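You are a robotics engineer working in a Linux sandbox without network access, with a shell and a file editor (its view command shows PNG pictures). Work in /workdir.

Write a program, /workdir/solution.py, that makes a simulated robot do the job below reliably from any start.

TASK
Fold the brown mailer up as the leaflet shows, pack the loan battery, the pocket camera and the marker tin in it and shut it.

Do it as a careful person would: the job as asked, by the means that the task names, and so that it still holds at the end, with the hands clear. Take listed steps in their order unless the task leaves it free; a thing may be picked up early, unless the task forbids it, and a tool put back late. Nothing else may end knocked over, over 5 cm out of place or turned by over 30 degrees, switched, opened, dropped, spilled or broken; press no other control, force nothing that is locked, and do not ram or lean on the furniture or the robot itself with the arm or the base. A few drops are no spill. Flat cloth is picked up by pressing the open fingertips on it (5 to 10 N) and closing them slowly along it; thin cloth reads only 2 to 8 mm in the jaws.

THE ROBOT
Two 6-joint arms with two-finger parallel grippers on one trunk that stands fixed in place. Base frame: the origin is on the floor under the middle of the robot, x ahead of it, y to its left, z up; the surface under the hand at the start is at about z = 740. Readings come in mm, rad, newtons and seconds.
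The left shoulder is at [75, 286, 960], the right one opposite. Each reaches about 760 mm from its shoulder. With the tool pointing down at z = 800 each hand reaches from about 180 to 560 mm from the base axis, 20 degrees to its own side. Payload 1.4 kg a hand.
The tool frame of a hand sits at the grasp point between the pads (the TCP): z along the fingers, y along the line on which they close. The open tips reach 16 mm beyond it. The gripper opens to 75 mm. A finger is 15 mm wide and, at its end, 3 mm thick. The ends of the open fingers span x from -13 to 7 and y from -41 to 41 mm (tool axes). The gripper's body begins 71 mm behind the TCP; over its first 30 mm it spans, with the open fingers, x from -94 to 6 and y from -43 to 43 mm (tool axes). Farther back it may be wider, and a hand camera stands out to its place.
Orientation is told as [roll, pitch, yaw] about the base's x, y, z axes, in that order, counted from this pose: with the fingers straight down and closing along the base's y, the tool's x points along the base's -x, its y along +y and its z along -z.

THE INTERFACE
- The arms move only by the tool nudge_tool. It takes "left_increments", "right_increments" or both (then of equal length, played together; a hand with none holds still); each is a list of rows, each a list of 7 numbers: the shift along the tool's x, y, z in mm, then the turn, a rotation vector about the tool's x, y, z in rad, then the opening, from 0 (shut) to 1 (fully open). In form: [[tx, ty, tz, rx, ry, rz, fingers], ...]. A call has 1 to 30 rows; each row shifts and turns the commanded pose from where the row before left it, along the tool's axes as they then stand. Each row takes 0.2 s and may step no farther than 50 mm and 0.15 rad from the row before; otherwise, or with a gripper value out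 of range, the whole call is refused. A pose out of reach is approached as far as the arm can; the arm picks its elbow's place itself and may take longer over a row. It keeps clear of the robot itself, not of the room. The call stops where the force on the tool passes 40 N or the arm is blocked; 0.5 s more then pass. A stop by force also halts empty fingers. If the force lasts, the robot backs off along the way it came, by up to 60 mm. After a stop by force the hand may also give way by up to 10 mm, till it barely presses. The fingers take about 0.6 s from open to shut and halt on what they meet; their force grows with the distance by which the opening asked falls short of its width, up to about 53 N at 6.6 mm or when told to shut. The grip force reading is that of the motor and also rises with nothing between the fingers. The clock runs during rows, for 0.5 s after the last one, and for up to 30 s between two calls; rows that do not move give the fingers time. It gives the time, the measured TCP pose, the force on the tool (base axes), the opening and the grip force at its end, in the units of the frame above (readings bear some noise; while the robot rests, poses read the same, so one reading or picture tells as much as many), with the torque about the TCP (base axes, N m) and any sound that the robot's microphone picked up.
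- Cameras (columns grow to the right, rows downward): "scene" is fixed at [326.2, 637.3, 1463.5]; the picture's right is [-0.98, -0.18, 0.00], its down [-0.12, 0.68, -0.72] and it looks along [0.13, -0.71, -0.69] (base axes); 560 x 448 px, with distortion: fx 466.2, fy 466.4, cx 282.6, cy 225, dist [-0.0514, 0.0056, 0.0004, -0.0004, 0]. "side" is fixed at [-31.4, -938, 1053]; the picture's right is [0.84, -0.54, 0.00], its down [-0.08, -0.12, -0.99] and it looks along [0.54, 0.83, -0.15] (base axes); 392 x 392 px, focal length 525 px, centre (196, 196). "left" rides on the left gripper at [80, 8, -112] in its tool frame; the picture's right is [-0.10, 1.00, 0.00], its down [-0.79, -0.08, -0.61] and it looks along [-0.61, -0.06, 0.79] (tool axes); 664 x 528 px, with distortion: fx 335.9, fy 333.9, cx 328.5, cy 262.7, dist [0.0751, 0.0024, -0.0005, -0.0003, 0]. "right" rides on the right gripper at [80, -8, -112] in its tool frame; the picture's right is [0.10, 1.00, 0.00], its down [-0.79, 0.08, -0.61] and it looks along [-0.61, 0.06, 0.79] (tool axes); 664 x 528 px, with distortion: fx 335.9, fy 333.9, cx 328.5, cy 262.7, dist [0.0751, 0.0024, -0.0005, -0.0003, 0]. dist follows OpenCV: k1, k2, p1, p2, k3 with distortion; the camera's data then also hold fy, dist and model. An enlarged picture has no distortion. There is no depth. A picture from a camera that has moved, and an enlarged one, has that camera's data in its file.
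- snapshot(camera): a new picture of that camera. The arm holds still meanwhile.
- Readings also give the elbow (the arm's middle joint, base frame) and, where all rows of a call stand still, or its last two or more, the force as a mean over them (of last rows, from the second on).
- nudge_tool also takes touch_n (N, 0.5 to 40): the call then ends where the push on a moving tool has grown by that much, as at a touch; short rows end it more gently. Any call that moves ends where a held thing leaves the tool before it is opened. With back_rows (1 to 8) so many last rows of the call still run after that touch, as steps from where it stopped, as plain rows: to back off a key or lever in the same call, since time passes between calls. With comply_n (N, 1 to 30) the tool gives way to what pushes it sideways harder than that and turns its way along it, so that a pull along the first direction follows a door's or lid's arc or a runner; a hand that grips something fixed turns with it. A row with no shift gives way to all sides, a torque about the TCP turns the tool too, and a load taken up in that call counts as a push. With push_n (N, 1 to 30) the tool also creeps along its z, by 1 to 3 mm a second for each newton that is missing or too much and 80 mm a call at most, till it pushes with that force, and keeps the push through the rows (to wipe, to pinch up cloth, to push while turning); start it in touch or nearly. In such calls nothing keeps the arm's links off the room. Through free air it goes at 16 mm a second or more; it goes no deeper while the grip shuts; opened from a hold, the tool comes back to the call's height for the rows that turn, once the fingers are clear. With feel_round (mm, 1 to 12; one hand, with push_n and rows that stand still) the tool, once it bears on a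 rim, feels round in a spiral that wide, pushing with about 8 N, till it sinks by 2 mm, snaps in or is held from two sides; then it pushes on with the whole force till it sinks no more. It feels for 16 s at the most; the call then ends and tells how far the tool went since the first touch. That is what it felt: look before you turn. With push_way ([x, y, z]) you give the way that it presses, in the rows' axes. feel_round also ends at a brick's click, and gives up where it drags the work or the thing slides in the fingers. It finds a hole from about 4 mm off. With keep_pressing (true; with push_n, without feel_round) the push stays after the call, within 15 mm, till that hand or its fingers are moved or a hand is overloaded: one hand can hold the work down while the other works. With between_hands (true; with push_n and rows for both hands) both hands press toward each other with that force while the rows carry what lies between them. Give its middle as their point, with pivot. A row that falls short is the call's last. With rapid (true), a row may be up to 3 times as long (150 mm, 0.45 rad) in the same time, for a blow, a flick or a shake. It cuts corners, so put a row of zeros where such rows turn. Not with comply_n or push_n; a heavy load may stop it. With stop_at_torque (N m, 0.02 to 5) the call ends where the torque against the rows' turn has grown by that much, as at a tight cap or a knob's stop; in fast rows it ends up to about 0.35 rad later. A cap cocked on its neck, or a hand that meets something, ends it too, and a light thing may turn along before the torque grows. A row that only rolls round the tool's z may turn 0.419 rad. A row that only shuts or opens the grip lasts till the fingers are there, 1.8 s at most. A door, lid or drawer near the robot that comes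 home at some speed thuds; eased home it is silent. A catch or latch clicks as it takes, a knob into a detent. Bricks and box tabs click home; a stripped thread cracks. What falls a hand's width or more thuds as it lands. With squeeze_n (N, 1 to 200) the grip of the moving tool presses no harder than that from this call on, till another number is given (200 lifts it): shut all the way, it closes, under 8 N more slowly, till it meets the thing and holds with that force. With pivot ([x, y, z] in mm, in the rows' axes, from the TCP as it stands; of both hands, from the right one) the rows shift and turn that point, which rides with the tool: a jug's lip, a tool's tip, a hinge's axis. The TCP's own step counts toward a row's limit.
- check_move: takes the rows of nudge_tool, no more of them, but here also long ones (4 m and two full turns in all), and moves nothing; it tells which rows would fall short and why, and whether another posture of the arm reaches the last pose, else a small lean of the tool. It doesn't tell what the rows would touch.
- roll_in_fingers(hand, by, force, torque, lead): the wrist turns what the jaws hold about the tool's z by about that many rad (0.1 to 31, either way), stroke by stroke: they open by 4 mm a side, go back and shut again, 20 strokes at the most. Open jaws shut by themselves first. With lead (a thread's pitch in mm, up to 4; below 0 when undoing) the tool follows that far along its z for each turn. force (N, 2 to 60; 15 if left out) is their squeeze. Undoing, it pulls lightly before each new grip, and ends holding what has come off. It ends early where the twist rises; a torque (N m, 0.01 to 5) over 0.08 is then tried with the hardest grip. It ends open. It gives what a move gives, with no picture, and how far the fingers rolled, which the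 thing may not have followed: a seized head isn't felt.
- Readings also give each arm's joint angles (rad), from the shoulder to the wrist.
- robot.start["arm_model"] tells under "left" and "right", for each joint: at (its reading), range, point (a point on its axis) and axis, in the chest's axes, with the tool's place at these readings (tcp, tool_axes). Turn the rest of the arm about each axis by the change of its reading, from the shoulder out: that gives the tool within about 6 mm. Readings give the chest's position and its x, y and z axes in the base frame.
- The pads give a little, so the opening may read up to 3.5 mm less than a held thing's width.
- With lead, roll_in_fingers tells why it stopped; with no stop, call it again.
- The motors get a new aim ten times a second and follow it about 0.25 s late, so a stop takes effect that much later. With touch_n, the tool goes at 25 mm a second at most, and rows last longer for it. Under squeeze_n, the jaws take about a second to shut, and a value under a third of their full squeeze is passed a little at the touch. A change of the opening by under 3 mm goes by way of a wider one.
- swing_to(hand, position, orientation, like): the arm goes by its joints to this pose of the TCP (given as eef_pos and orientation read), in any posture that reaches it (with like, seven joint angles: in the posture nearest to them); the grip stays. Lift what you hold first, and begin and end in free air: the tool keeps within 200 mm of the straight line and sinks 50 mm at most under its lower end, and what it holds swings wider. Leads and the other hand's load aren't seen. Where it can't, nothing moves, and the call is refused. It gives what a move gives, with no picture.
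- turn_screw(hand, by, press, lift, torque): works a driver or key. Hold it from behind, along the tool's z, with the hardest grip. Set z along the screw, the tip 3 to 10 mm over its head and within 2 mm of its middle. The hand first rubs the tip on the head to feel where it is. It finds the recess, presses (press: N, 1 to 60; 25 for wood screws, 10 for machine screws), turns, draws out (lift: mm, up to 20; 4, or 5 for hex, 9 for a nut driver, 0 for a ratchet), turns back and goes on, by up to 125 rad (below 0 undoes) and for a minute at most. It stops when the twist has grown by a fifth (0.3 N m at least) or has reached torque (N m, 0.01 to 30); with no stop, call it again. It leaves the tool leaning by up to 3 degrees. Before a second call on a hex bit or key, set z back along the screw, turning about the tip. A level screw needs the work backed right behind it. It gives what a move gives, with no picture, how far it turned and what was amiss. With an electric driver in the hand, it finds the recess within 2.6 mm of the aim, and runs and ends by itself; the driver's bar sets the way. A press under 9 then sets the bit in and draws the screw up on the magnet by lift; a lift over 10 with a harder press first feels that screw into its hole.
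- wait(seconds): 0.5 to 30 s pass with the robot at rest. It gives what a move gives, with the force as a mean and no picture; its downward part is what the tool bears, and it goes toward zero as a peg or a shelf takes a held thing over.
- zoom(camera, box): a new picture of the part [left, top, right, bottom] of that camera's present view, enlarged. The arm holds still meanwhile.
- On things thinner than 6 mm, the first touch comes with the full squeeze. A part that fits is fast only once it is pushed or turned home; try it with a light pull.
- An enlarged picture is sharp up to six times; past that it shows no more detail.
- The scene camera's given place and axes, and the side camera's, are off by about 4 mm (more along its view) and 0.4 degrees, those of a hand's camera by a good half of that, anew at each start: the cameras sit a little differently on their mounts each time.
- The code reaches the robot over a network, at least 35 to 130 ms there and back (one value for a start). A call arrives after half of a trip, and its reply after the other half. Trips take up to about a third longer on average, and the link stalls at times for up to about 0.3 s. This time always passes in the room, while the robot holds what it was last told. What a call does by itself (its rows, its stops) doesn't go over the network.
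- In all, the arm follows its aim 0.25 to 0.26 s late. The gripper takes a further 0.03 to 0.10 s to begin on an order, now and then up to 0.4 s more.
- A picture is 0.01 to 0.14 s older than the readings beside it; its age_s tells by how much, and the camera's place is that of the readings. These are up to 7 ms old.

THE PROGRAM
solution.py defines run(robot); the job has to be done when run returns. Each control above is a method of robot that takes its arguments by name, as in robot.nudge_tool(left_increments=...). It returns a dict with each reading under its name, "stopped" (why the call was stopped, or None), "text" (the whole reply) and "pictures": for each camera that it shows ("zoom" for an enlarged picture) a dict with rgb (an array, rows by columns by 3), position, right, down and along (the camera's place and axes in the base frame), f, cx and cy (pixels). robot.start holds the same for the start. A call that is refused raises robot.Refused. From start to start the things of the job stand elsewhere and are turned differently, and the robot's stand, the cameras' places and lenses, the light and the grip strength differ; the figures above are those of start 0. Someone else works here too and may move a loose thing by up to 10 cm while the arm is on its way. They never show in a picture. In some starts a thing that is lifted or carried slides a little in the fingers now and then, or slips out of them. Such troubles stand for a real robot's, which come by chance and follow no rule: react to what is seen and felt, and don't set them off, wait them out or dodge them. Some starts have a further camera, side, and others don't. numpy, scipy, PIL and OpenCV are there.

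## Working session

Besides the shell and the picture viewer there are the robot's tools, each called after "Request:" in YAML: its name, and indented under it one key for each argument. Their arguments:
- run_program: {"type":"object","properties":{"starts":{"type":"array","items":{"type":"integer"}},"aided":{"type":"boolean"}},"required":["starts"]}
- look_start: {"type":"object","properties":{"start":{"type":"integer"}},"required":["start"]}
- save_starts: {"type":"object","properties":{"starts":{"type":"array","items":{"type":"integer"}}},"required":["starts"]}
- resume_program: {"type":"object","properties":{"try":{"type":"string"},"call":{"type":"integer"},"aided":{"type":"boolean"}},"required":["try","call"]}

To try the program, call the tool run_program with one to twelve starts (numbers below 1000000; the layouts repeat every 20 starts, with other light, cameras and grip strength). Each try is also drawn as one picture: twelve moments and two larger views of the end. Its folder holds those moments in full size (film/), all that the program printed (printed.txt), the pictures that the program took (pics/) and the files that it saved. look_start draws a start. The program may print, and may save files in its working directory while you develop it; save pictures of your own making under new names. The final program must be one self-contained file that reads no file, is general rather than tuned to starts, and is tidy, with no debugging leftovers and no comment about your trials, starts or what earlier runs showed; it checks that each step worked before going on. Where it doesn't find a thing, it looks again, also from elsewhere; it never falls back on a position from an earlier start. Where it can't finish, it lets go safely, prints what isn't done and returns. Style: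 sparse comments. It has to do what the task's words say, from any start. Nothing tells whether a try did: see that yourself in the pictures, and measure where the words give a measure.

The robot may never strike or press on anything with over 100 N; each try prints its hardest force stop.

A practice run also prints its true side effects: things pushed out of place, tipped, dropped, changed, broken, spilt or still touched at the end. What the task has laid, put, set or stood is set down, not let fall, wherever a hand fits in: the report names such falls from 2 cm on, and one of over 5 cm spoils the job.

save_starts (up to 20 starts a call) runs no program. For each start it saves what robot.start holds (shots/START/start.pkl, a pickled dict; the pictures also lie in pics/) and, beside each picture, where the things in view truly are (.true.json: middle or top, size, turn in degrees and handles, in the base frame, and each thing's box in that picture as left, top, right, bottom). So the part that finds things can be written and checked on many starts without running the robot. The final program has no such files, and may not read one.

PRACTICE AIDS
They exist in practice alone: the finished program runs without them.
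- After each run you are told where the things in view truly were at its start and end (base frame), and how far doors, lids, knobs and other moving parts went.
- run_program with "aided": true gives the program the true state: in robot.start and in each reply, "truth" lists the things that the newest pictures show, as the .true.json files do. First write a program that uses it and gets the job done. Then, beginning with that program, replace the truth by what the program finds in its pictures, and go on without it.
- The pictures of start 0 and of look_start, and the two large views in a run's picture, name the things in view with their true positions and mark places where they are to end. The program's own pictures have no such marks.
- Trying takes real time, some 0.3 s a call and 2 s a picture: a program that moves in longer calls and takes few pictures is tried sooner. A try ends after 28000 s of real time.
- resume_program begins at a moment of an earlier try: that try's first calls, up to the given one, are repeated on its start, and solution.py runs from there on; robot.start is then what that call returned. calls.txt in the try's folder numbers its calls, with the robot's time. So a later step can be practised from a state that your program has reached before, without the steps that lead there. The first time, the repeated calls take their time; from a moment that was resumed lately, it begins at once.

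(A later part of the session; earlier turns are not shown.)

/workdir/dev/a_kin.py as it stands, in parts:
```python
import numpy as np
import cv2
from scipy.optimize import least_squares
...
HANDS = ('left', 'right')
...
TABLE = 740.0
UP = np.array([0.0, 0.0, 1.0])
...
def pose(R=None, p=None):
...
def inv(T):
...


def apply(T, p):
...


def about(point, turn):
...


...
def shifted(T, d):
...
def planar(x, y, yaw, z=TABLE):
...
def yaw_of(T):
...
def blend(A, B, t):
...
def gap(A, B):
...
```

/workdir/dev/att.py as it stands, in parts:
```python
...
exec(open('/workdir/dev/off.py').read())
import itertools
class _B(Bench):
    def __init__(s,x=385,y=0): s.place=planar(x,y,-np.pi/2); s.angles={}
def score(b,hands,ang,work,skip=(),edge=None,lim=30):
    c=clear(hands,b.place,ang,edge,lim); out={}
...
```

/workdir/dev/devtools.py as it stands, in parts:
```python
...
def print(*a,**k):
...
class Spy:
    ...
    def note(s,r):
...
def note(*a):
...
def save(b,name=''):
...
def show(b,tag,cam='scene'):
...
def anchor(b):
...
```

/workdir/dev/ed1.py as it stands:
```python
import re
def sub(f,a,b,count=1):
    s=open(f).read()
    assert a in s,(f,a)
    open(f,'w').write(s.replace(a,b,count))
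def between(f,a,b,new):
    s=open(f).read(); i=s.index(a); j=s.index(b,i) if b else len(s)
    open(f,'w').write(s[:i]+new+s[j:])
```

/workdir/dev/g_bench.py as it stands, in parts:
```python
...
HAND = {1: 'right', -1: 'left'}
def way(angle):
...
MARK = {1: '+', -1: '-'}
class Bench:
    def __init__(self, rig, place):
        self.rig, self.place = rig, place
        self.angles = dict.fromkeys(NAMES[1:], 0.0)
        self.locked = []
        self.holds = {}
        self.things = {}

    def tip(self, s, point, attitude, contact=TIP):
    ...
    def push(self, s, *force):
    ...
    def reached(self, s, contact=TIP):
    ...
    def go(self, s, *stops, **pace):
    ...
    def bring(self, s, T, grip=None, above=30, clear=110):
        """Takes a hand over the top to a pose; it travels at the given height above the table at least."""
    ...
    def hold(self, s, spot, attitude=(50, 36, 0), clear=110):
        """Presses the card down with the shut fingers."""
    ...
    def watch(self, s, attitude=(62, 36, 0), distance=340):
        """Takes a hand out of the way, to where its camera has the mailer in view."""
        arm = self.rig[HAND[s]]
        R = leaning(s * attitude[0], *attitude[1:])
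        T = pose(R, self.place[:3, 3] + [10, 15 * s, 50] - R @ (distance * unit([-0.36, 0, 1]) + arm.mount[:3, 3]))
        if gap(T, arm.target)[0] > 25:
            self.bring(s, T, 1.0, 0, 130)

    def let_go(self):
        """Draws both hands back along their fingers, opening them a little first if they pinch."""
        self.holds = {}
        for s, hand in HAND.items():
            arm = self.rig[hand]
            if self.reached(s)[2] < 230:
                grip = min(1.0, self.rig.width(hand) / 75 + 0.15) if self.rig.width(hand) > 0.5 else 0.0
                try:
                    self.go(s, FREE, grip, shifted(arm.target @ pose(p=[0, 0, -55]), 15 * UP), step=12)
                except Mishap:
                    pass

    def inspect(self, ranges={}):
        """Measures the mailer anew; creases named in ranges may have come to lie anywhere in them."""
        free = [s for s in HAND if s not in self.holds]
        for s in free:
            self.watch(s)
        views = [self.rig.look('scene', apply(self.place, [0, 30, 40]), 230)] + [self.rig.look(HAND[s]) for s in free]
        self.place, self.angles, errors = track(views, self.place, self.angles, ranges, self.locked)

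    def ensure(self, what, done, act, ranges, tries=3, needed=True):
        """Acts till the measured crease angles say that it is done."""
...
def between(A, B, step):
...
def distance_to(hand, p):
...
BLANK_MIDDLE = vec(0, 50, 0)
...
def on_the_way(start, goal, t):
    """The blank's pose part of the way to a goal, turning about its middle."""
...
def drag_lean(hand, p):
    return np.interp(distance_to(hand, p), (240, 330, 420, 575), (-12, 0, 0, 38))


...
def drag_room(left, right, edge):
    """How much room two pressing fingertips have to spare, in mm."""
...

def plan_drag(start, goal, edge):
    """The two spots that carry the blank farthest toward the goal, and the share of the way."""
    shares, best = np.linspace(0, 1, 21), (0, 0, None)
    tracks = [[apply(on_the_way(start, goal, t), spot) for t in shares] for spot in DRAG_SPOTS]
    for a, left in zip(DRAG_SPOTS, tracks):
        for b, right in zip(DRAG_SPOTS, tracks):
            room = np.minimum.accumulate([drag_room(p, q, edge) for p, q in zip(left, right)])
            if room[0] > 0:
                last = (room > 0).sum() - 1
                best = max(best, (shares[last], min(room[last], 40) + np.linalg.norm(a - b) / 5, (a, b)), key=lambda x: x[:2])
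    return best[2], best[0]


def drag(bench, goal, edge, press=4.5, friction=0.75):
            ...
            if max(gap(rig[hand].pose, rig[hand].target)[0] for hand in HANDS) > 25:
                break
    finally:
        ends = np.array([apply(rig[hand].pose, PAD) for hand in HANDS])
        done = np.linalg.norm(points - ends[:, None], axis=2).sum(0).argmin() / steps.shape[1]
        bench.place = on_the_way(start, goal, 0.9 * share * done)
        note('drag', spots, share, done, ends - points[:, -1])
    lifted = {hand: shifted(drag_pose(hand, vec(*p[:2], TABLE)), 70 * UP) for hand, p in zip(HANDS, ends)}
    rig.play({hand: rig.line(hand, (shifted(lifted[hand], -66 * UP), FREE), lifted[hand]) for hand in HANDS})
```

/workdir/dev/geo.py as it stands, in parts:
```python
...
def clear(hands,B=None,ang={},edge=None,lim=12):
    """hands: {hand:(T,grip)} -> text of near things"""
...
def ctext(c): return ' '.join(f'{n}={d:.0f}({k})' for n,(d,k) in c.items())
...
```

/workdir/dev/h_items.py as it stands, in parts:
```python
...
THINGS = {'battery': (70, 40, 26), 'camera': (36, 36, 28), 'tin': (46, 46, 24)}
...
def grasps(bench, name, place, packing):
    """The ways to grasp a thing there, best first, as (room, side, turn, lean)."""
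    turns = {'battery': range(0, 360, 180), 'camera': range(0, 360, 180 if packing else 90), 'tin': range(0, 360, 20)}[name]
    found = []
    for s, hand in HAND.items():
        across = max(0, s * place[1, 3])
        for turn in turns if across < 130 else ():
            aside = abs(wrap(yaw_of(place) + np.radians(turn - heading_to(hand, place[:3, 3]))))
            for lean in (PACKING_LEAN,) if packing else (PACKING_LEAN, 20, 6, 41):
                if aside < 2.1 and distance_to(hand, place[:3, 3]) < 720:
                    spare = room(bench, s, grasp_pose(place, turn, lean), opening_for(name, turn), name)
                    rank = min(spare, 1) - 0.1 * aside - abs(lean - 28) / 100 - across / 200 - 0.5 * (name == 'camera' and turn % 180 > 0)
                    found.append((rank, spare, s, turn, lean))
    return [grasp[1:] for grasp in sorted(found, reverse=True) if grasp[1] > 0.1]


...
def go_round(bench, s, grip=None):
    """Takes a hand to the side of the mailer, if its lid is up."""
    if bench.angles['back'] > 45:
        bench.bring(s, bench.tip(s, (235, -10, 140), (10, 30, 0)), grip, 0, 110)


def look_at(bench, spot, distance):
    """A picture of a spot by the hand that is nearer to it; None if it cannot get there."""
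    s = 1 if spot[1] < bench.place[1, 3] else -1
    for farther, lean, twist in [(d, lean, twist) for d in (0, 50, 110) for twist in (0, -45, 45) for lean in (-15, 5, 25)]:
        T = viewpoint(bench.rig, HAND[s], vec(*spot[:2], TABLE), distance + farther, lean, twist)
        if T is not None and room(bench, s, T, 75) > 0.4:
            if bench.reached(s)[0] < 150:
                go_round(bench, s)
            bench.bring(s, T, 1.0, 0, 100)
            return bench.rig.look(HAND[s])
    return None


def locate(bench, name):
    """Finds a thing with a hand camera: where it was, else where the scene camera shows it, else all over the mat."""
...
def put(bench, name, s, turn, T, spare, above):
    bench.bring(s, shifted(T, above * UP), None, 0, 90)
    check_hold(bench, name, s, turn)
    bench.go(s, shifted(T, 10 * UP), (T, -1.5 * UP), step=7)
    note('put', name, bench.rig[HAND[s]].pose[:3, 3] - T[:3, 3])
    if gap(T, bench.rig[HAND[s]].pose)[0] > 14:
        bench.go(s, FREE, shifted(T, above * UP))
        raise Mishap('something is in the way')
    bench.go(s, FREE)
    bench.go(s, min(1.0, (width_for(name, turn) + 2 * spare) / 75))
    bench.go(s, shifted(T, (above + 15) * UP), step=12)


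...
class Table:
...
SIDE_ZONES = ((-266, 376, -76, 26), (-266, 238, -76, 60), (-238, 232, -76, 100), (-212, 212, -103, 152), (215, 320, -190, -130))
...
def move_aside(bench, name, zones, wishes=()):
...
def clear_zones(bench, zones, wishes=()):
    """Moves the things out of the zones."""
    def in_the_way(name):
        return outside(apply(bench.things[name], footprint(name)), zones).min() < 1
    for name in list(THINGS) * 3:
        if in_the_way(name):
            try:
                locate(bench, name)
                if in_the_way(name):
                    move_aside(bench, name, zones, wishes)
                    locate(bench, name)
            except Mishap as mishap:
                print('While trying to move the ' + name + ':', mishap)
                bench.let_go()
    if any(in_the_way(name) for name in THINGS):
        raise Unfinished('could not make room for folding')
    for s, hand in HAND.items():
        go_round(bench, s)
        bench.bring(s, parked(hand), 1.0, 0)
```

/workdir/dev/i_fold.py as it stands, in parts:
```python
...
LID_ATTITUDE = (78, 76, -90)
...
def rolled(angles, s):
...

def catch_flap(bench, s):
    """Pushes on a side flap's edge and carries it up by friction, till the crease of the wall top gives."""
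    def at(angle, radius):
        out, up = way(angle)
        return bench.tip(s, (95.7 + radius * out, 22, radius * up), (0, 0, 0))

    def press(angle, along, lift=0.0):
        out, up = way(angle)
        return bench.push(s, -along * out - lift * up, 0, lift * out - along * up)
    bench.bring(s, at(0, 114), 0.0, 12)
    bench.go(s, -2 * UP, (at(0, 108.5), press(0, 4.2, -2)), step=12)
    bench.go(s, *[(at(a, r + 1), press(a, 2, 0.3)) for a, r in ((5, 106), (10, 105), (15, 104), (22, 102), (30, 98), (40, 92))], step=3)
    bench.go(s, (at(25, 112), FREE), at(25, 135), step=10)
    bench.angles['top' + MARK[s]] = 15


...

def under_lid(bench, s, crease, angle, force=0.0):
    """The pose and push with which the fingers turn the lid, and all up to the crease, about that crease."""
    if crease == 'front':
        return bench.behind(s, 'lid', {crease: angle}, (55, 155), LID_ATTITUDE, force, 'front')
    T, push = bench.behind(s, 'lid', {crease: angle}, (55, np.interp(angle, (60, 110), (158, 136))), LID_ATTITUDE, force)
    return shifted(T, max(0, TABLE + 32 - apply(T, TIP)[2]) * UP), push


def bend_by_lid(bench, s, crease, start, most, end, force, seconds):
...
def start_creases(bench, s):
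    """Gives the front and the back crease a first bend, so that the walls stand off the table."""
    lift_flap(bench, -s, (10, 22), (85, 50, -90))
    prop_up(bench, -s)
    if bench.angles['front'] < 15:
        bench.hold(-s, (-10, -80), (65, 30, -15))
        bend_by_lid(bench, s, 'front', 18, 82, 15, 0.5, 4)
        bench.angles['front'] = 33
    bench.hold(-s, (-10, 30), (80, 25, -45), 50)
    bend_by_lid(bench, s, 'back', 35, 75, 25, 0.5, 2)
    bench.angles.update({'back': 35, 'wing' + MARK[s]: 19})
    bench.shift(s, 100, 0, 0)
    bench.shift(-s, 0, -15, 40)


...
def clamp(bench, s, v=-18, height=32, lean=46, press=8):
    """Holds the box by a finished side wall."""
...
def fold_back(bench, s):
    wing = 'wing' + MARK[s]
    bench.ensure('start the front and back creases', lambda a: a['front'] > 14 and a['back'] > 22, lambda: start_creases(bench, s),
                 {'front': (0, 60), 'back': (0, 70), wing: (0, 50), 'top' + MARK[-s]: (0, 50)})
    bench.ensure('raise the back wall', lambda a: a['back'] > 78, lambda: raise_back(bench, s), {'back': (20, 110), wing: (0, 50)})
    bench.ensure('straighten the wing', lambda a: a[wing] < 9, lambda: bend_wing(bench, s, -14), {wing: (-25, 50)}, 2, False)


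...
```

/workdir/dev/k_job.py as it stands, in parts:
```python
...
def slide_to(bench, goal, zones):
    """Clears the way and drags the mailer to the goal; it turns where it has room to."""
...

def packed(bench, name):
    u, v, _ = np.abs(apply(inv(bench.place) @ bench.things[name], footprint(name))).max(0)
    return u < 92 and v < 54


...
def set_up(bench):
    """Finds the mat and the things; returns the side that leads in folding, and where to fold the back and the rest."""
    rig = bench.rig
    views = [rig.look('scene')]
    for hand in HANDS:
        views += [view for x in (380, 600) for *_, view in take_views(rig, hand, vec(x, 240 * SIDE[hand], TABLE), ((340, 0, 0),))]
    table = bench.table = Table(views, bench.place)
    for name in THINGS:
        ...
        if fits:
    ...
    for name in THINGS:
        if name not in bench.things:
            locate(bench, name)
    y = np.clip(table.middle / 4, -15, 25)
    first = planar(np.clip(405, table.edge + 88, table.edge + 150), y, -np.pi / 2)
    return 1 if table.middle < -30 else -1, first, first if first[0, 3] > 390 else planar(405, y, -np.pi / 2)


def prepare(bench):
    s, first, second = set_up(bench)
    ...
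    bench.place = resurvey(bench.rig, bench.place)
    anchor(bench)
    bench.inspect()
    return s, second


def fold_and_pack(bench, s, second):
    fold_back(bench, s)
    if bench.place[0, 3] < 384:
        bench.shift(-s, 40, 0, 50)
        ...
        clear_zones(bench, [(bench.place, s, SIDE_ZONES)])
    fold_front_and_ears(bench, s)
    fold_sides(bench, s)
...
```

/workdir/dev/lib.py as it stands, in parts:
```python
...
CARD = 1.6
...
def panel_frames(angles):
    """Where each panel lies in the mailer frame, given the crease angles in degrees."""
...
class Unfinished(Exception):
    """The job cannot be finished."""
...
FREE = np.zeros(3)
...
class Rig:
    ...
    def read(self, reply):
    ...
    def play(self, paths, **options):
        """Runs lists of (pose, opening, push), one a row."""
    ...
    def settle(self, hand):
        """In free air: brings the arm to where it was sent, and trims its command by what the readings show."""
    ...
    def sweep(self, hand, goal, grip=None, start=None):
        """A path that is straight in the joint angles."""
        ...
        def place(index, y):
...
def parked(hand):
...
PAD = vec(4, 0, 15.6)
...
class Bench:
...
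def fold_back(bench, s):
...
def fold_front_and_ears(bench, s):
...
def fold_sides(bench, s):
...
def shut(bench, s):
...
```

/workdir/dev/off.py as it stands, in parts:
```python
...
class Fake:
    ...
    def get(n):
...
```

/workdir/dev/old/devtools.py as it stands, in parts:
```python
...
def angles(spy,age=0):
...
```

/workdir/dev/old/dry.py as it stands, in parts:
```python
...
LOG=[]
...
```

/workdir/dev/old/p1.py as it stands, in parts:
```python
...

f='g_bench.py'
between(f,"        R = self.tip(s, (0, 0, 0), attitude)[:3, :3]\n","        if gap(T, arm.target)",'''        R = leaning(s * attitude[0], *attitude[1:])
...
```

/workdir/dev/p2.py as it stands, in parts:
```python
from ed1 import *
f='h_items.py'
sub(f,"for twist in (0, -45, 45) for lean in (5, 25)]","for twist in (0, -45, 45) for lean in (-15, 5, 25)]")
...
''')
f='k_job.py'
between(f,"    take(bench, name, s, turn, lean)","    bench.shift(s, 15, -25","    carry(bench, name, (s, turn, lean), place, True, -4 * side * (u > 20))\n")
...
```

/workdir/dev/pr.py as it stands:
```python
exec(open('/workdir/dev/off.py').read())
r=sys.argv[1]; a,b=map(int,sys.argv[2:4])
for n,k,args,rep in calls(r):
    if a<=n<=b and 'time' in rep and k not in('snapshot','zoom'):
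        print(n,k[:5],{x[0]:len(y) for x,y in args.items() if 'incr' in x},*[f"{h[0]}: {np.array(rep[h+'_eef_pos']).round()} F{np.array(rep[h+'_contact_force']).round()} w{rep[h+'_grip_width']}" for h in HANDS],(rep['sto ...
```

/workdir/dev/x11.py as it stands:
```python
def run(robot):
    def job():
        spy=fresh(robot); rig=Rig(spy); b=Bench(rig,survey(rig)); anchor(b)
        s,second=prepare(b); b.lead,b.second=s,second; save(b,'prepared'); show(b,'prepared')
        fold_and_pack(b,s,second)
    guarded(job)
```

```bash
cd /workdir/runs; cat $(ls -d 057*)/notes.txt | cut -c1-150
```

```text
   112 hold 1 [ 1.8  0.4 -4.2]
y 0 4.2 2 2 3 0 | edge [-3.7  0.5] F [-4.   0.9] | r 96.4 lift 1.8 
y 0 3 2 3 3 0 | edge [-2.5  0.5] F [-3.2  4.2] | r 103.5 lift 14.9 OK
y 0 4.2 3 4 3 0 | edge [-3.6  0.8] F [-3.9 -0.1] | r 101.8 lift 13.1 OK
y 0 3 2 2.5 9 0 | edge [-3.3  0. ] F [-3.3  3.3] | r 103.7 lift 12.5 OK
y -4 4.2 2 2 3 0 | edge [-3.9  0. ] F [-4.9  2.2] | r 95.2 lift 1.6 
y -4 3 2 3 3 0 | edge [-3.4  0.1] F [-4.5 -0.3] | r 102.7 lift 13.8 OK
y -4 4.2 3 4 3 0 | edge [-4.1  0.1] F [-3.9  3.7] | r 101.8 lift 12.7 OK
y -4 3 2 2.5 9 0 | edge [-4.1  0. ] F [-4.6  2.6] | r 103.4 lift 11.6 OK
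y 5 4.2 2 2 3 0 | edge [-4.7  0.6] F [-5.6  2. ] | r 95.4 lift 1.4 
y 5 3 2 3 3 0 | edge [-4.3  0.9] F [-3.5  3.2] | r 102.0 lift 14.0 OK
y 5 4.2 3 4 3 0 | edge [-5.1  0.6] F [-4.3  3.3] | r 100.9 lift 12.7 OK
y 5 3 2 2.5 9 0 | edge [-4.9  0.9] F [-1.1  2.7] | r 102.3 lift 12.4 OK
x 0 4.2 2 2 3 0 | edge [-2.5  0. ] F [-6.  4.] | r 97.7 lift 1.4 
x 0 3 2 3 3 0 | edge [-2.2  0.4] F [-2.6  3. ] | r 104.0 lift 14.1 OK
x 0 4.2 3 4 3 0 | edge [-2.9  0.6] F [-5.4  2.7] | r 88.4 lift 1.9 
x 0 3 2 2.5 9 0 | edge [-2.8  0.3] F [-4.   2.6] | r 103.6 lift 14.2 OK
x -4 4.2 2 2 3 0 | edge [-2.8  0.1] F [-5.7  2.1] | r 96.5 lift 1.2 
x -4 3 2 3 3 0 | edge [-2.5  0. ] F [-4.8  5.3] | r 103.8 lift 13.3 OK
x -4 4.2 3 4 3 0 | edge [-3.2  0.5] F [-4.2  1.9] | r 102.3 lift 13.5 OK
x -4 3 2 2.5 9 0 | edge [-3.1  0.2] F [-4.8 -0.3] | r 93.0 lift 1.6 
x 3 4.2 2 2 3 0 | edge [-3.4  1.1] F [-5.1  3.8] | r 103.9 lift 13.2 OK
x 3 3 2 3 3 0 | edge [-3.4  0.9] F [-3.9  2. ] | r 90.7 lift 1.6 
x 3 4.2 3 4 3 0 | edge [-3.8  0.9] F [-3.8  2.4] | r 101.3 lift 14.0 OK
x 3 3 2 2.5 9 0 | edge [-3.1  1. ] F [-3.3  3.2] | r 95.3 lift 0.4 
p 0 4.2 2 2 3 0 | edge [-6.2  1.3] F [-3.1  4.1] | r 94.4 lift 0.3 
p 0 3 2 3 3 0 | edge [-5.9  1.1] F [-3.9  2.5] | r 89.7 lift 0.8 
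p 0 4.2 3 4 3 0 | edge [-6.4  0.8] F [-5.6  5.2] | r 83.9 lift 1.1 
p 0 3 2 2.5 9 0 | edge [-6.1  1.4] F [-3.   3.4] | r 91.5 lift 1.2 
p 4 4.2 2 2 3 0 | edge [-6.6  0.2] F [-4.2  3. ] | r 101.6 lift 12.8 OK
p 4 3 2 3 3 0 | edge [-6.   0.5] F [-2.5  2.1] | r 101.3 lift 12.4 OK
p 4 4.2 3 4 3 0 | edge [-6.4  0.1] F [-4.8  4.2] | r 100.7 lift 12.3 OK
p 4 3 2 2.5 9 0 | edge [-3.9  0.4] F [-2.6  3. ] | r 92.7 lift 0.7 
d 0 4.2 2 2 3 0 | edge [-5.1  0.5] F [-4.9  2.3] | r 102.9 lift 12.3 OK
d 0 3 2 3 3 0 | edge [-5.   0.4] F [-3.4  2.2] | r 102.6 lift 13.1 OK
d 0 4.2 3 4 3 0 | edge [-5.3  0.4] F [-3.9  3.5] | r 100.8 lift 13.1 OK
d 0 3 2 2.5 9 0 | edge [-5.   0.2] F [-3.6  4.3] | r 93.7 lift 0.7 
END t 403.6 calls 328 cpu 3
```

```bash
cd /workdir/dev && python3 pr.py 56s4 62 104; python3 mont.py 56s4:79-81,92-94 3 1500; ls ../runs/056_start4/film | head -20
```

```text
63 nudge {'r': 8} l: [275. 334. 964.] F[-0.  0. -1.] w74.9 r: [ 283. -325.  962.] F[-2. -0. -1.] w74.5 
64 nudge {'l': 3} l: [274. 335. 964.] F[ 0.  0. -1.] w74.9 r: [ 283. -325.  962.] F[ 0. -1. -0.] w74.5 
65 nudge {'r': 11} l: [274. 335. 964.] F[ 1. -0.  0.] w74.9 r: [ 330. -151.  816.] F[-1. -1. -1.] w2.8 
66 nudge {'l': 16} l: [476.  50. 817.] F[ 0. -0.  0.] w0.0 r: [ 330. -151.  816.] F[ 1.  0. -0.] w0.1 
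67 nudge {'l': 8, 'r': 8} l: [475.  52. 756.] F[-2.  0.  6.] w0.0 r: [ 331. -151.  758.] F[-0.  0.  5.] w0.1 
68 nudge {'l': 10, 'r': 10} l: [428. 140. 761.] F[ 0. -0.  3.] w0.0 r: [ 447. -126.  756.] F[-2. -1.  3.] w0.1 
69 nudge {'l': 10, 'r': 10} l: [352. 152. 761.] F[5. 1. 3.] w0.0 r: [ 451. -116.  754.] F[-10. -13.  24.] w0.1 
70 nudge {'l': 8, 'r': 8} l: [354. 152. 761.] F[1. 0. 1.] w0.0 r: [ 440. -129.  759.] F[1. 0. 1.] w0.1 stopped in row 1 (right hand): the arm was blocked (hand on 
71 nudge {'r': 8} l: [353. 152. 761.] F[-0. -0. -0.] w0.0 r: [ 443. -116.  824.] F[-0.  0. -0.] w0.1 
72 nudge {'l': 8} l: [355. 154. 831.] F[-0. -1. -0.] w0.0 r: [ 443. -116.  824.] F[-0. -0. -1.] w0.1 
73 nudge {'r': 3} l: [355. 154. 831.] F[ 0. -0. -0.] w0.0 r: [ 440. -118.  866.] F[-1.  0. -0.] w0.1 
74 nudge {'r': 1} l: [355. 153. 831.] F[-0.  1.  0.] w0.0 r: [ 433. -122.  871.] F[-1. -1.  0.] w0.1 
75 nudge {'r': 8} l: [355. 153. 831.] F[-1.  1. -0.] w0.0 r: [305. -64. 938.] F[ 1.  1. -1.] w74.8 
76 nudge {'l': 3} l: [355. 154. 874.] F[-0.  0. -1.] w0.0 r: [305. -64. 938.] F[ 0.  0. -0.] w74.8 
77 nudge {'l': 1} l: [356. 152. 874.] F[ 2. -1.  1.] w0.0 r: [305. -64. 938.] F[ 1. -0.  0.] w74.8 
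78 nudge {'l': 8} l: [301. 178. 930.] F[ 2. -1.  1.] w74.8 r: [305. -64. 938.] F[0. 0. 1.] w74.8 
82 nudge {'r': 13} l: [301. 178. 930.] F[ 1. -0.  1.] w74.8 r: [ 283. -327.  960.] F[1. 2. 1.] w74.8 
83 nudge {'l': 13} l: [275. 335. 962.] F[ 0. -1.  0.] w74.8 r: [ 283. -327.  960.] F[ 0.  1. -0.] w74.8 
84 nudge {'r': 12} l: [275. 335. 962.] F[-1. -0.  0.] w74.8 r: [310. -99. 817.] F[-2. -1.  0.] w0.0 
85 nudge {'l': 13} l: [412. 120. 823.] F[ 2. -0.  1.] w0.0 r: [310. -99. 817.] F[-0. -1.  0.] w0.0 
86 nudge {'l': 8, 'r': 8} l: [411. 120. 760.] F[-0. -1.  5.] w0.0 r: [310. -99. 758.] F[ 0. -1.  6.] w0.0 
87 nudge {'l': 10, 'r': 10} l: [378. 194. 761.] F[ 2. -2.  4.] w0.0 r: [459. -38. 757.] F[ 2.  2. -1.] w0.0 
88 nudge {'l': 9, 'r': 9} l: [339. 190. 761.] F[6. 1. 4.] w0.0 r: [460. -31. 754.] F[ -9. -11.  22.] w0.0 
89 nudge {'l': 6, 'r': 6} l: [340. 190. 830.] F[-1.  0. -0.] w0.0 r: [462. -33. 826.] F[ 0.  0. -1.] w0.0 
90 nudge {'r': 11} l: [341. 190. 830.] F[-0. -0. -0.] w0.0 r: [232. -37. 939.] F[1. 1. 0.] w74.5 
91 nudge {'l': 12} l: [228. 206. 932.] F[-0.  0.  1.] w74.7 r: [232. -37. 938.] F[ 1.  0. -1.] w74.5 
95 nudge {'r': 13} l: [228. 206. 932.] F[ 0. -0. -0.] w74.7 r: [ 282. -326.  959.] F[-1. -0. -1.] w74.5 
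96 nudge {'l': 13} l: [274. 335. 962.] F[-1. -0. -1.] w74.7 r: [ 282. -327.  959.] F[-1. -0. -1.] w74.5 
97 nudge {'r': 11} l: [274. 335. 962.] F[-1. -0. -1.] w74.7 r: [ 284. -136.  818.] F[1. 1. 1.] w2.8 
98 nudge {'l': 10} l: [370. 194. 820.] F[0. 0. 1.] w0.0 r: [ 283. -137.  817.] F[-0. -0.  0.] w0.1 
99 nudge {'l': 8, 'r': 8} l: [369. 194. 760.] F[0. 0. 5.] w0.0 r: [ 284. -135.  759.] F[0. 1. 7.] w0.1 
100 nudge {'l': 10, 'r': 10} l: [320. 199. 763.] F[ 1. -1.  1.] w0.0 r: [ 438. -124.  757.] F[-2. -1.  2.] w0.1 
101 nudge {'l': 10, 'r': 10} l: [292. 154. 763.] F[-1.  1.  2.] w0.0 r: [532. -81. 754.] F[-3. -3. 10.] w0.1 
102 nudge {'l': 3, 'r': 3} l: [293. 127. 762.] F[2. 0. 2.] w0.0 r: [532. -80. 753.] F[-11.  -7.  17.] w0.1 
103 nudge {'l': 5, 'r': 5} l: [295. 126. 832.] F[-1.  0. -1.] w0.0 r: [532. -82. 823.] F[-0.  0. -0.] w0.1 
104 nudge {'r': 12} l: [295. 125. 832.] F[ 0. -0. -0.] w0.0 r: [459. -59. 918.] F[-0.  0. -0.] w74.8 stopped in row 8 (left hand): the arm was blocked (arm near 
6
00_0s.png
01_7s.png
02_27s.png
03_39s.png
04_48s.png
05_66s.png
06_80s.png
07_100s.png
08_114s.png
09_128s.png
10_156s.png
11_174s.png
```

View /workdir/runs/056_start4/film.png

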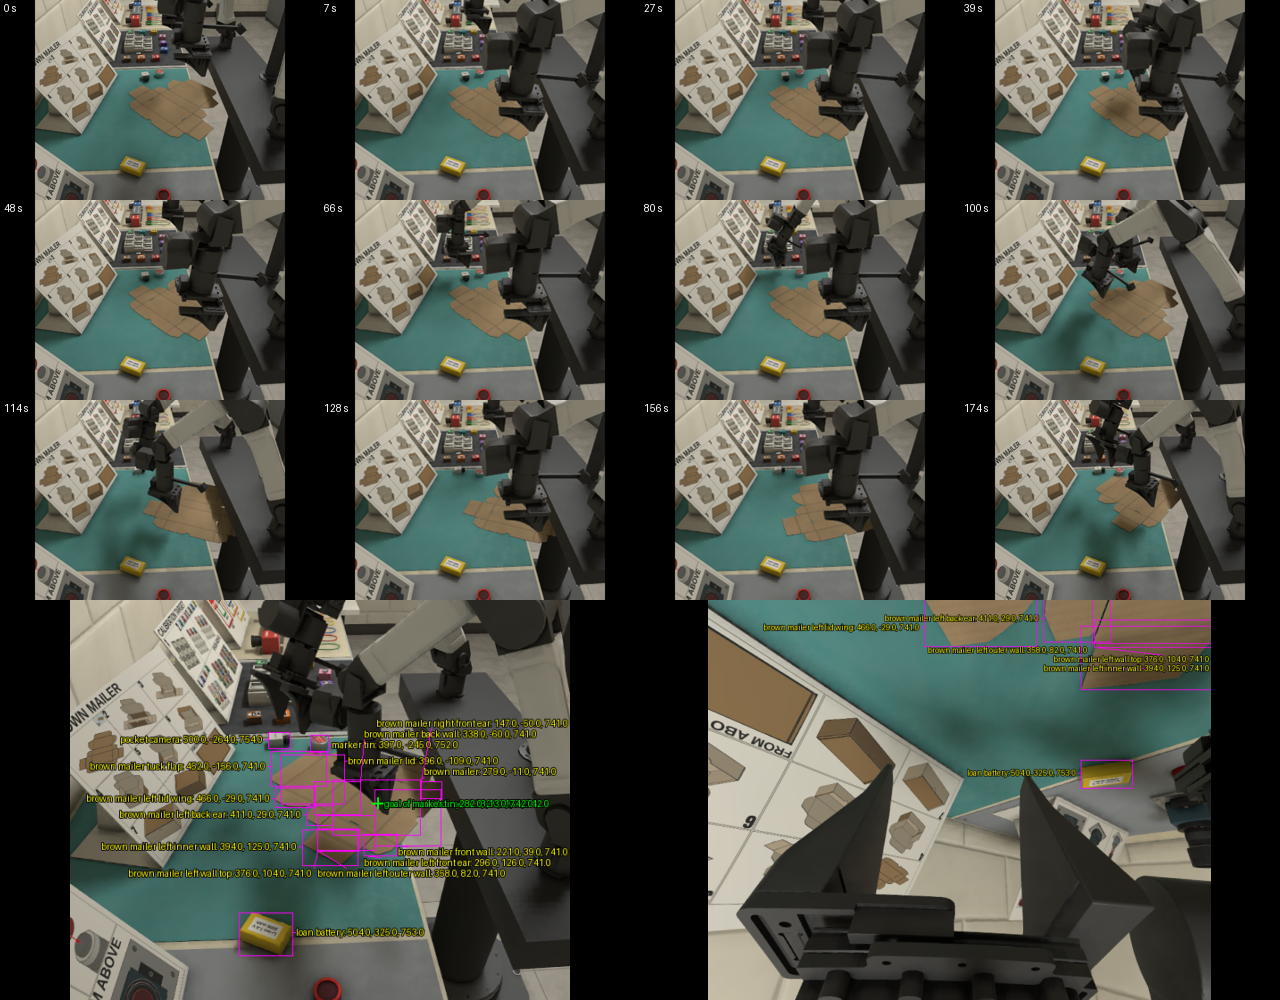

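```bash
cd /workdir/dev && cat > p3.py <<'EOF'
from ed1 import *
f='i_fold.py'
between(f,"def catch_flap(","def under_lid(",'''def catch_flap(bench, s, v, force):
    """Pushes on a side flap's edge and carries it up by friction, till the crease of the wall top gives."""
    def at(angle, radius):
        out, up = way(angle)
        return bench.tip(s, (95.7 + radius * out, v, radius * up), (0, 0, 0))

    def press(angle, along, lift=0.0):
        out, up = way(angle)
        return bench.push(s, -along * out - lift * up, 0, lift * out - along * up)
    bench.bring(s, at(0, 115), 0.0, 12)
    bench.go(s, -2 * UP, (at(0, 108.5), press(0, force, -2)), step=12)
    bench.go(s, *[(at(a, r), press(a, f, 0.3)) for a, r, f in ((5, 107, force), (15, 105, force), (22, 103, 2.6), (30, 99, 2.3), (40, 93, 2))],
             step=4)
    bench.go(s, (at(25, 112), FREE), at(25, 135), step=10)
    bench.angles['top' + MARK[s]] = 15


def lift_flap(bench, s, *holder):
    tries = itertools.cycle(((22, 3.0), (5, 3.6), (30, 2.6), (-12, 4.0)))

    def act():
        bench.hold(-s, *holder)
        catch_flap(bench, s, *next(tries))
    bench.ensure('lift a side flap', lambda a: rolled(a, s) > 12, act, {'top' + MARK[s]: (0, 50)}, 12)


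def pinch_flap(bench, s):
    """Takes hold of a raised side flap; returns the hand's pose."""
    T = bench.tip(s, (174, 0, 27), (90, 45, -90))
    bench.bring(s, T @ pose(p=[0, 0, -35]), 0.8, 10)
    bench.go(s, T, step=12)
    bench.pinch(s, 50)
    return T


def prop_up(bench, s):
    """One hand tilts the blank about its front edge, so that the other can slip its fingers under the lid."""
    pinch = pinch_flap(bench, s)

    def tilted(angle, lift=0.0):
        return shifted(about(apply(bench.place, [0, -103, 0]), bench.place[:3, 0] * np.radians(angle)) @ pinch, lift * UP)
    bench.bring(-s, bench.tip(-s, (150, 150, 32), LID_ATTITUDE), 0.0, 25, 60)
    bench.go(s, tilted(22, 10), step=6, turn=0.04)
    show(bench, 'lifted')
    bench.go(-s, bench.tip(-s, (55, 155, 32), LID_ATTITUDE), step=12)
    bench.go(s, tilted(9), step=6, turn=0.04)
    bench.go(s, 0.7, tilted(9) @ pose(p=[0, 0, -45]), step=12)
    show(bench, 'propped')


''')
sub(f,"bench.hold(-s, (-10, -80), (65, 30, -15))\n        bend_by_lid(bench, s, 'front', 18, 82, 15, 0.5, 4)","bench.hold(-s, (-10, -71), (60, 32, -15))\n        bend_by_lid(bench, s, 'front', 18, 76, 15, 0.5, 5)")
sub(f,"    bench.ensure('straighten the wing'","\n\ndef straighten_wing(bench, s):\n    wing = 'wing' + MARK[s]\n    bench.ensure('straighten the wing'")
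sub('a_kin.py',"import numpy as np\n","import itertools\n\nimport numpy as np\n")

f='g_bench.py'
sub(f,"(240, 330, 420, 575)","(240, 330, 455, 575)")
sub(f,"            room = np.minimum.accumulate([drag_room(p, q, edge) for p, q in zip(left, right)])\n",
"""            room = [drag_room(p, q, edge) for p, q in zip(left, right)]
            room = np.minimum.accumulate(np.minimum(room, np.minimum(outward_room('left', left), outward_room('right', right))))
""")
sub(f,"def plan_drag(",'''def outward_room(hand, track):
    """Fingers that lean ever farther while they push outward dig in; so far out they may only come nearer."""
    far = distance_to(hand, np.transpose(track))
    return np.where(far - np.minimum.accumulate(far) > 12, 460 - far, np.inf)


def plan_drag(''')
sub(f,"    for s, hand in HAND.items():\n        bench.bring(s, shifted(first[hand], 60 * UP), 0.0, 0)\n","    bench.park()\n    rig.play({hand: rig.sweep(hand, shifted(first[hand], 70 * UP), 0.0) for hand in HANDS})\n")
sub(f,"lifted[hand]) for hand in HANDS})\n","lifted[hand]) for hand in HANDS})\n    bench.park()\n")
sub(f,"self.place[:3, 3] + [10, 15 * s, 50] - R @","np.clip(self.place[:3, 3], (370, -60, 0), (450, 60, TABLE)) + [10, 15 * s, 50]\n                 - R @")
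sub(f,"    def let_go(self):",'''    def park(self):
        self.holds = {}
        self.rig.play({hand: self.rig.sweep(hand, parked(hand)) for hand in HANDS})
        for hand in HANDS:
            self.rig.settle(hand)

    def let_go(self):''')
sub(f,"        for s in free:\n            self.watch(s)\n",'''        try:
            for s in sorted(free, key=lambda s: self.reached(s)[0]):
                self.watch(s)
        except Mishap:
            self.let_go()
            self.park()
''')
sub(f,"            try:\n                act()\n","            try:\n                realign(self)\n                act()\n")
sub(f,"        self.rig, self.place = rig, place\n","        self.rig, self.place, self.home = rig, place, place\n")

f='h_items.py'
sub(f,"(T, -1.5 * UP), step=7)","shifted(T, -2 * UP), step=7)")
sub(f,"        bench.go(s, FREE, shifted(T, above * UP))","        bench.go(s, shifted(T, above * UP))")
sub(f,"    bench.go(s, FREE)\n    bench.go(s, min(1.0","    bench.go(s, min(1.0")
between(f,"    for name in list(THINGS) * 3:",None,'''    if not any(in_the_way(name) for name in THINGS):
        return
    if bench.holds:
        bench.let_go()
    bench.park()
    for name in list(THINGS) * 3:
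        if in_the_way(name):
            try:
                locate(bench, name)
                if in_the_way(name):
                    move_aside(bench, name, zones, wishes)
                    locate(bench, name)
            except Mishap as mishap:
                print('While trying to move the ' + name + ':', mishap)
                bench.let_go()
            for s in HAND:
                go_round(bench, s)
            bench.park()
    if any(in_the_way(name) for name in THINGS):
        raise Unfinished('could not make room for folding')
''')
sub(f,"    if bench.angles['back'] > 45:\n","    if bench.angles['back'] > 45 and gap(bench.rig[HAND[s]].target, parked(HAND[s]))[0] > 20:\n")
sub(f,"            if bench.reached(s)[0] < 150:\n                go_round(bench, s)\n","            if bench.reached(s)[0] < 150:\n                go_round(bench, s)\n")

f='k_job.py'
sub(f,"def packed(",'''def realign(bench):
    """Brings the mailer back to where it is worked on: by a finished wall or a raised flap, or flat under the fingertips."""
    distance, angle = gap(bench.place, bench.home)
    walls = [s for s in HAND if 'outer' + MARK[s] in bench.locked]
    flaps = [s for s in HAND if 12 < rolled(bench.angles, s) < 45 and bench.angles['outer' + MARK[s]] < 10]
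    if distance < 20 and angle < 0.12 or not (walls or flaps or bench.angles['back'] < 45):
        return
    note('realign', round(distance), round(angle * 57))
    bench.let_go()
    if not walls and not flaps:
        return slide_to(bench, bench.home, [])
    s = min(walls or flaps, key=lambda s: distance_to(HAND[s], apply(bench.place, [150 * s, 0, 0])))
    bench.watch(-s)
    if walls:
        clamp(bench, s, press=0)
    else:
        pinch_flap(bench, s)
    held = inv(bench.place) @ bench.rig[HAND[s]].target
    bench.go(s, *[blend(bench.place, bench.home, t) @ held for t in (0.25, 0.5, 0.75, 1)], step=8, turn=0.04)
    bench.place = bench.home
    bench.let_go()
    bench.inspect()


def packed(''')
between(f,"    y = np.clip(table.middle","def prepare",'''    y = np.clip(table.middle / 4, -15, 25)
    first, second = (planar(x, y, -np.pi / 2) for x in (np.clip(405, table.edge + 100, table.edge + 150), max(405, table.edge + 72)))
    return 1 if table.middle < -30 else -1, first, second if gap(first, second)[0] > 15 else first


''')
sub(f,"    anchor(bench)\n","    bench.home = first\n    anchor(bench)\n")
between(f,"    if bench.place[0, 3] < 384:","    fold_front_and_ears",'''    bench.home = second
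    clear_zones(bench, [(second, s, SIDE_ZONES)])
    straighten_wing(bench, s)
''')
EOF
python3 p3.py && python3 build.py x11.py && python3 -c "
exec(open('off.py').read())
for e,y in((245,132),(195,140),(195,55),(345,-63)):
  P=planar(e+134,39,np.radians(y)); G=planar(min(405,e+150) if e<300 else 445,0,-np.pi/2)
  for k in range(6):
    d,a=gap(P,G)
    if d<9 and a<.05: break
    stop=G
    if a>.7: stop=shifted(G,[min(0,e+165-apply(G,BLANK_MIDDLE)[0]),0,0])
    g=on_the_way(P,stop,1.08); sp,sh=plan_drag(P,g,e); P=on_the_way(P,g,.9*sh); print(e,y,sp,sh,P[:2,3],round(np.degrees(yaw_of(P))))
"
```

```text
245 132 (array([ 60. , -77. ,   1.6]), array([-105. ,  165. ,    1.6])) 0.30000000000000004 [368.5  53.5] 172
245 132 (array([-115. ,  -72. ,    1.6]), array([ 50. , 222. ,   1.6])) 0.55 [352.5  37.5] -135
245 132 (array([-178. ,    0. ,    1.6]), array([115. ,  75. ,   1.6])) 1.0 [359.4   1.2] -91
245 132 (array([-178. ,    0. ,    1.6]), array([178. ,   0. ,   1.6])) 1.0 [394.   0.] -90
195 140 (array([-60. , -77. ,   1.6]), array([-105. ,  165. ,    1.6])) 0.4 [312.3  49.6] -169
195 140 (array([-115. ,  -72. ,    1.6]), array([ 50. , 222. ,   1.6])) 0.6000000000000001 [302.   27.5] -123
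195 140 (array([-178. ,    0. ,    1.6]), array([115. ,  75. ,   1.6])) 1.0 [343.6   0.8] -91
195 55 (array([115. ,  75. ,   1.6]), array([-60. , -77. ,   1.6])) 0.35000000000000003 [317.5  -5.1] 6
195 55 (array([ 50. , 222. ,   1.6]), array([115. , -72. ,   1.6])) 0.4 [304.8 -15.3] -32
195 55 (array([-105. ,  165. ,    1.6]), array([178. ,   0. ,   1.6])) 0.9 [306.8  -3. ] -83
195 55 (array([-115. ,   75. ,    1.6]), array([178. ,   0. ,   1.6])) 1.0 [343.9  -0.1] -90
345 -63 (array([-178. ,    0. ,    1.6]), array([178. ,   0. ,   1.6])) 1.0 [445.8   1.1] -89
```

```bash
cd /workdir/dev && cat dry.py
```

```text
"""python3 dry.py xc yc yaw lim [draw calls]: runs the folding without the robot and lists tight clearances"""
import sys; exec(open("/workdir/dev/off.py").read())
DRY=True; LOG=[]; LIM=6; LOW=np.full((200,260),999.); QUIET=False; SKIP=('table',)
def play(self,paths,**o):
    n=max(map(len,paths.values())); b=BENCH[0]; worst={}; line=sys._getframe(1); names=[]
    while line: names.append(line.f_code.co_name); line=line.f_back
    for i in range(n):
        for h,p in paths.items(): self[h].row(*p[min(i,len(p)-1)]); self[h].q=self[h].aim
        if i%2==0 or i==n-1:
            hands={h:(self[h].target,self[h].grip) for h in HANDS}
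            for h in paths:
                Q=apply(inv(b.place),cloud(h,*hands[h])[0]); Q=Q[(Q[:,2]<90)&(abs(Q[:,0])<640)&(abs(Q[:,1])<490)]
                np.minimum.at(LOW,(np.int32(Q[:,1]/5+100),np.int32(Q[:,0]/5+130)),Q[:,2])
            for k,(d,w) in clear(hands,b.place,b.angles,getattr(b,'edge',None),LIM).items():
                if w=='tip' or (k[0] not in [h[0] for h in paths] and k!='arms'): continue
                if QUIET and not any(x in k for x in QUIET): continue
                if d<worst.get(k,(99,))[0]: worst[k]=(d,f'{w}@{i}')
    LOG.append((hands,b.place,dict(b.angles)))
    if worst: print(len(LOG)-1,'<'.join(x for x in names[:5] if x not in('move','go','run','<module>','<lambda>','ensure','_inspect')),n,ctext(worst))
    self.rows=getattr(self,'rows',0)+n+3; self.clicks+=1
def wait(self,s): self.rows+=s*5
Rig.play=play; Rig.wait=wait; Rig.width=lambda s,h:max(1.5,75*s[h].grip)
def drybench(xc,yc,yaw=-90):
    st=pickle.load(open('/workdir/shots/7/start.pkl','rb')); Fake.start=st; rig=Rig(Fake()); b=Bench(rig,planar(xc,yc,np.radians(yaw))); b.edge=xc-(140 if xc<390 else 90)
    for h in HANDS: rig[h].aim=rig[h].q=rig[h].solve(parked(h))[0]; rig[h].command=parked(h)
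    return b
if __name__=='__main__':
    b=drybench(*map(float,sys.argv[1:4])); LIM=float(sys.argv[4])
    if LIM<0: LIM=-LIM; QUIET=('reach','shelf','leaflet','arms')
    b.inspect(); fold_walls(b); fold_ears(b); b.angles.update(front=88,back=88); fold_sides(b); np.save('low.npy',LOW); b.inspect(); shut(b)
    print(len(LOG),'calls',b.rig.rows*.2,'s')
    if len(sys.argv)>5: sheet([draw(*LOG[i],label=str(i),size=360,span=560) for i in eval(sys.argv[5])],4)
```

```bash
cd /workdir/dev && python3 - <<'EOF'
s=open('dry.py').read(); i=s.index("    b.inspect(); fold_walls"); j=s.index("    print(len(LOG)")
s=s[:i]+'''    sd=int(os.environ.get('S',1)); b.inspect(); fold_back(b,sd); b.home=planar(max(405,min(b.place[0,3],417)),b.place[1,3],-np.pi/2); b.edge=b.place[0,3]-(150 if b.place[0,3]<410 else 100); b.angles['top'+MARK[-sd]]=21
    straighten_wing(b,sd); fold_front_and_ears(b,sd); b.angles.update(front=88,back=88); fold_sides(b,sd); np.save('low.npy',LOW); b.inspect(); shut(b,sd)
'''+s[j:]
s=s.replace("b.edge=xc-(140 if xc<390 else 90)","b.edge=xc-(150 if xc<410 else 100)").replace("Rig.play=play;","Rig.settle=lambda s,h:None; Rig.play=play;")
open('dry.py','w').write(s)
EOF
(S=-1 python3 dry.py 445 20 -90 -8 2>&1 | cut -c1-170 > /tmp/d1 &  S=1 python3 dry.py 345 -15 -90 -8 2>&1 | cut -c1-170 > /tmp/d2; wait); cat /tmp/d1; echo; cat /tmp/d2
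```

```text
31 shift<start_creases 6 l:reach=3(@5)
34 bring<watch<inspect<fold_back 18 l:reach=3(@0)
38 bring<raise_back<fold_back 16 l:reach=5(@15)
39 bring<raise_back 2 l:reach=2(@1)
204 bring<shut_lid<shut 14 l:reach=5(@12)
215 calls 619.2 s

21 bring<hold<start_creases 15 l:shelf=0(cam@12)
22 bring<hold<start_creases 2 l:shelf=0(cam@0)
23 hold<start_creases 4 l:shelf=0(cam@0)
26 bring<hold<start_creases 10 l:shelf=0(cam@0)
215 calls 621.8000000000001 s
```

```bash
cd /workdir/dev && cat > t7.py <<'EOF'
exec(open('/workdir/dev/off.py').read())
for att in [(h,l,t) for h in (55,65,75) for l in (25,32,40) for t in (-15,0,15,30)]:
    out=[]
    for xc,s in ((345,1),(345,-1),(445,-1)):
        b=Bench(None,planar(xc,0,-np.pi/2)); T=b.tip(s,(-10,-71,CARD),att,PAD)
        ang={'front':76,'top'+MARK[s]:21}; B=b.place@inv(panel_frames(ang)['front'])
        o=under_lid(b,-s,'front',76)[0]
        c=clear({HAND[s]:(T,0),HAND[-s]:(o,0)},B,ang,None,25); h=HAND[s][0]
        out.append(ctext({k:v for k,v in c.items() if (k[0]==h or k=='arms') and k[2:] not in('front','table') and v[1]!='tip'}))
    print(att,'|',out[0][:90],'|',out[2][:60])
EOF
python3 t7.py
```

```text
(55, 25, -15) | r:shelf=0(cam) r:base=-1(finger) r:back=-0(body) r:lid=5(j5) r:tuck=23(j5) arms=22(j5/tip) | l:base=-1(finger) l:back=-0(finger) l:lid=1(j5) l:tuck=16(j5
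(55, 25, 0) | r:shelf=0(cam) r:base=-1(finger) r:back=-1(finger) r:lid=15(body) | l:base=-1(finger) l:back=-1(finger) l:lid=6(j5) l:tuck=25(j5
(55, 25, 15) | r:shelf=20(cam) r:base=12(finger) r:back=3(body) r:lid=17(body) | l:base=12(finger) l:back=3(body) l:lid=17(body)
(55, 25, 30) | r:back=25(body) | l:back=24(body)
(55, 32, -15) | r:shelf=0(cam) r:base=-1(finger) r:back=-1(body) r:lid=13(body2) | l:base=-1(finger) l:back=-1(body) l:lid=11(j5)
(55, 32, 0) | r:shelf=0(cam) r:base=6(finger) r:back=-1(finger) r:lid=11(body) | l:base=6(finger) l:back=-1(finger) l:lid=11(body)
(55, 32, 15) | r:shelf=14(cam) r:back=13(body) r:lid=23(body) | l:back=13(body) l:lid=23(body)
(55, 32, 30) |  | 
(55, 40, -15) | r:shelf=0(cam) r:base=2(finger) r:back=-1(finger) r:lid=16(body) | l:base=2(finger) l:back=-1(finger) l:lid=16(body)
(55, 40, 0) | r:shelf=0(cam) r:base=14(finger) r:back=5(body) r:lid=17(body) | l:base=14(finger) l:back=5(body) l:lid=17(body)
(55, 40, 15) | r:shelf=11(cam) r:back=24(body) | l:back=24(body)
(55, 40, 30) |  | 
(65, 25, -15) | r:shelf=1(cam) r:base=-1(body) r:back=-1(body2) r:lid=-0(j5) r:tuck=17(j5) arms=18(j5/tip) | l:base=-1(finger) l:back=-1(body) l:lid=-1(j5) l:tuck=13(j5)
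(65, 25, 0) | r:shelf=21(cam) r:base=2(finger) r:back=-1(body) r:lid=10(j5) arms=25(j5/tip) | l:base=2(finger) l:back=-1(body) l:lid=0(j5) l:tuck=20(j5) a
(65, 25, 15) | r:base=13(body) r:back=10(body) r:lid=22(body) | l:base=13(body) l:back=10(body) l:lid=13(j5)
(65, 25, 30) | r:base=14(body) r:back=19(body) r:outer+=22(cam) | l:base=14(body) l:back=20(body) l:outer-=22(cam)
(65, 32, -15) | r:shelf=0(cam) r:base=-1(body) r:back=-1(finger) r:lid=9(body2) | l:base=0(finger) l:back=-1(body) l:lid=-1(j5) l:tuck=20(j5)
(65, 32, 0) | r:shelf=16(cam) r:base=8(finger) r:back=-1(body) r:lid=11(body) | l:base=8(finger) l:back=2(body) l:lid=11(body)
(65, 32, 15) | r:base=16(body) r:back=18(body) | l:base=16(body) l:back=18(body) l:lid=24(j5)
(65, 32, 30) | r:back=25(body) r:outer+=22(cam) | l:back=25(body) l:outer-=22(cam)
(65, 40, -15) | r:shelf=0(cam) r:base=-0(finger) r:back=-1(finger) r:lid=16(body) | l:base=-0(finger) l:back=-1(finger) l:lid=11(j5)
(65, 40, 0) | r:shelf=14(cam) r:base=14(finger) r:back=4(body) r:lid=15(body) | l:base=14(finger) l:back=4(body) l:lid=15(body)
(65, 40, 15) |  | l:back=25(body)
(65, 40, 30) | r:shelf=24(body) r:outer+=21(cam) r:top+=21(cam) r:inner+=21(cam) | l:outer-=21(cam) l:top-=21(cam) l:inner-=21(cam)
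(75, 25, -15) | r:shelf=23(cam) r:base=-1(body) r:back=-1(body2) r:lid=-0(j5) r:tuck=14(j5) arms=14(j5/tip | l:base=-1(finger) l:back=-1(body2) l:lid=-1(j5) l:tuck=8(j5)
(75, 25, 0) | r:base=5(body) r:back=-1(body) r:lid=4(j5) r:tuck=22(j5) arms=19(j5/tip) | l:base=4(body) l:back=-1(body) l:lid=-1(j5) l:tuck=17(j5) ar
(75, 25, 15) | r:base=6(body) r:back=12(body) r:lid=17(j5) r:outer+=22(cam) | l:base=6(body) l:back=12(body) l:lid=6(j5) l:outer-=22(cam)
(75, 25, 30) | r:base=9(body) r:back=13(body) r:back ear+=10(cam) r:outer+=-1(cam) r:top+=15(cam) r:inner | l:base=9(body) l:back=14(body) l:lid=19(j5) l:back ear-=11(c
(75, 32, -15) | r:shelf=20(cam) r:base=-1(finger) r:back=-1(body) r:lid=-1(j5) r:tuck=17(j5) | l:base=-1(finger) l:back=-0(body) l:lid=-0(j5) l:tuck=14(j5)
(75, 32, 0) | r:base=8(body) r:back=-1(body) r:lid=11(j5) | l:base=7(body) l:back=-1(body) l:lid=-0(j5) l:tuck=21(j5)
(75, 32, 15) | r:base=8(body) r:back=16(body) r:lid=25(j5) r:outer+=20(cam) r:top+=22(cam) r:inner+=23(ca | l:base=8(body) l:back=16(body) l:lid=13(j5) l:outer-=20(cam)
(75, 32, 30) | r:base=11(body) r:back=17(body) r:back ear+=18(cam) r:outer+=1(cam) r:top+=7(cam) r:inner+ | l:base=11(body) l:back=17(body) l:back ear-=18(cam) l:outer-
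(75, 40, -15) | r:shelf=17(cam) r:base=-1(finger) r:back=-1(body) r:lid=6(j5) r:tuck=25(j5) | l:base=-1(finger) l:back=-1(body) l:lid=-0(j5) l:tuck=21(j5)
(75, 40, 0) | r:base=9(body) r:back=5(body) r:lid=14(body) | l:base=9(body) l:back=5(body) l:lid=7(j5)
(75, 40, 15) | r:base=9(body) r:back=19(body) r:outer+=17(cam) r:top+=17(cam) r:inner+=17(cam) | l:base=9(body) l:back=19(body) l:lid=20(j5) l:outer-=17(cam)
(75, 40, 30) | r:shelf=21(body) r:base=12(body) r:back=21(body) r:outer+=0(cam) r:top+=1(cam) r:inner+=1( | l:base=12(body) l:back=21(body) l:outer-=0(cam) l:top-=5(cam
```

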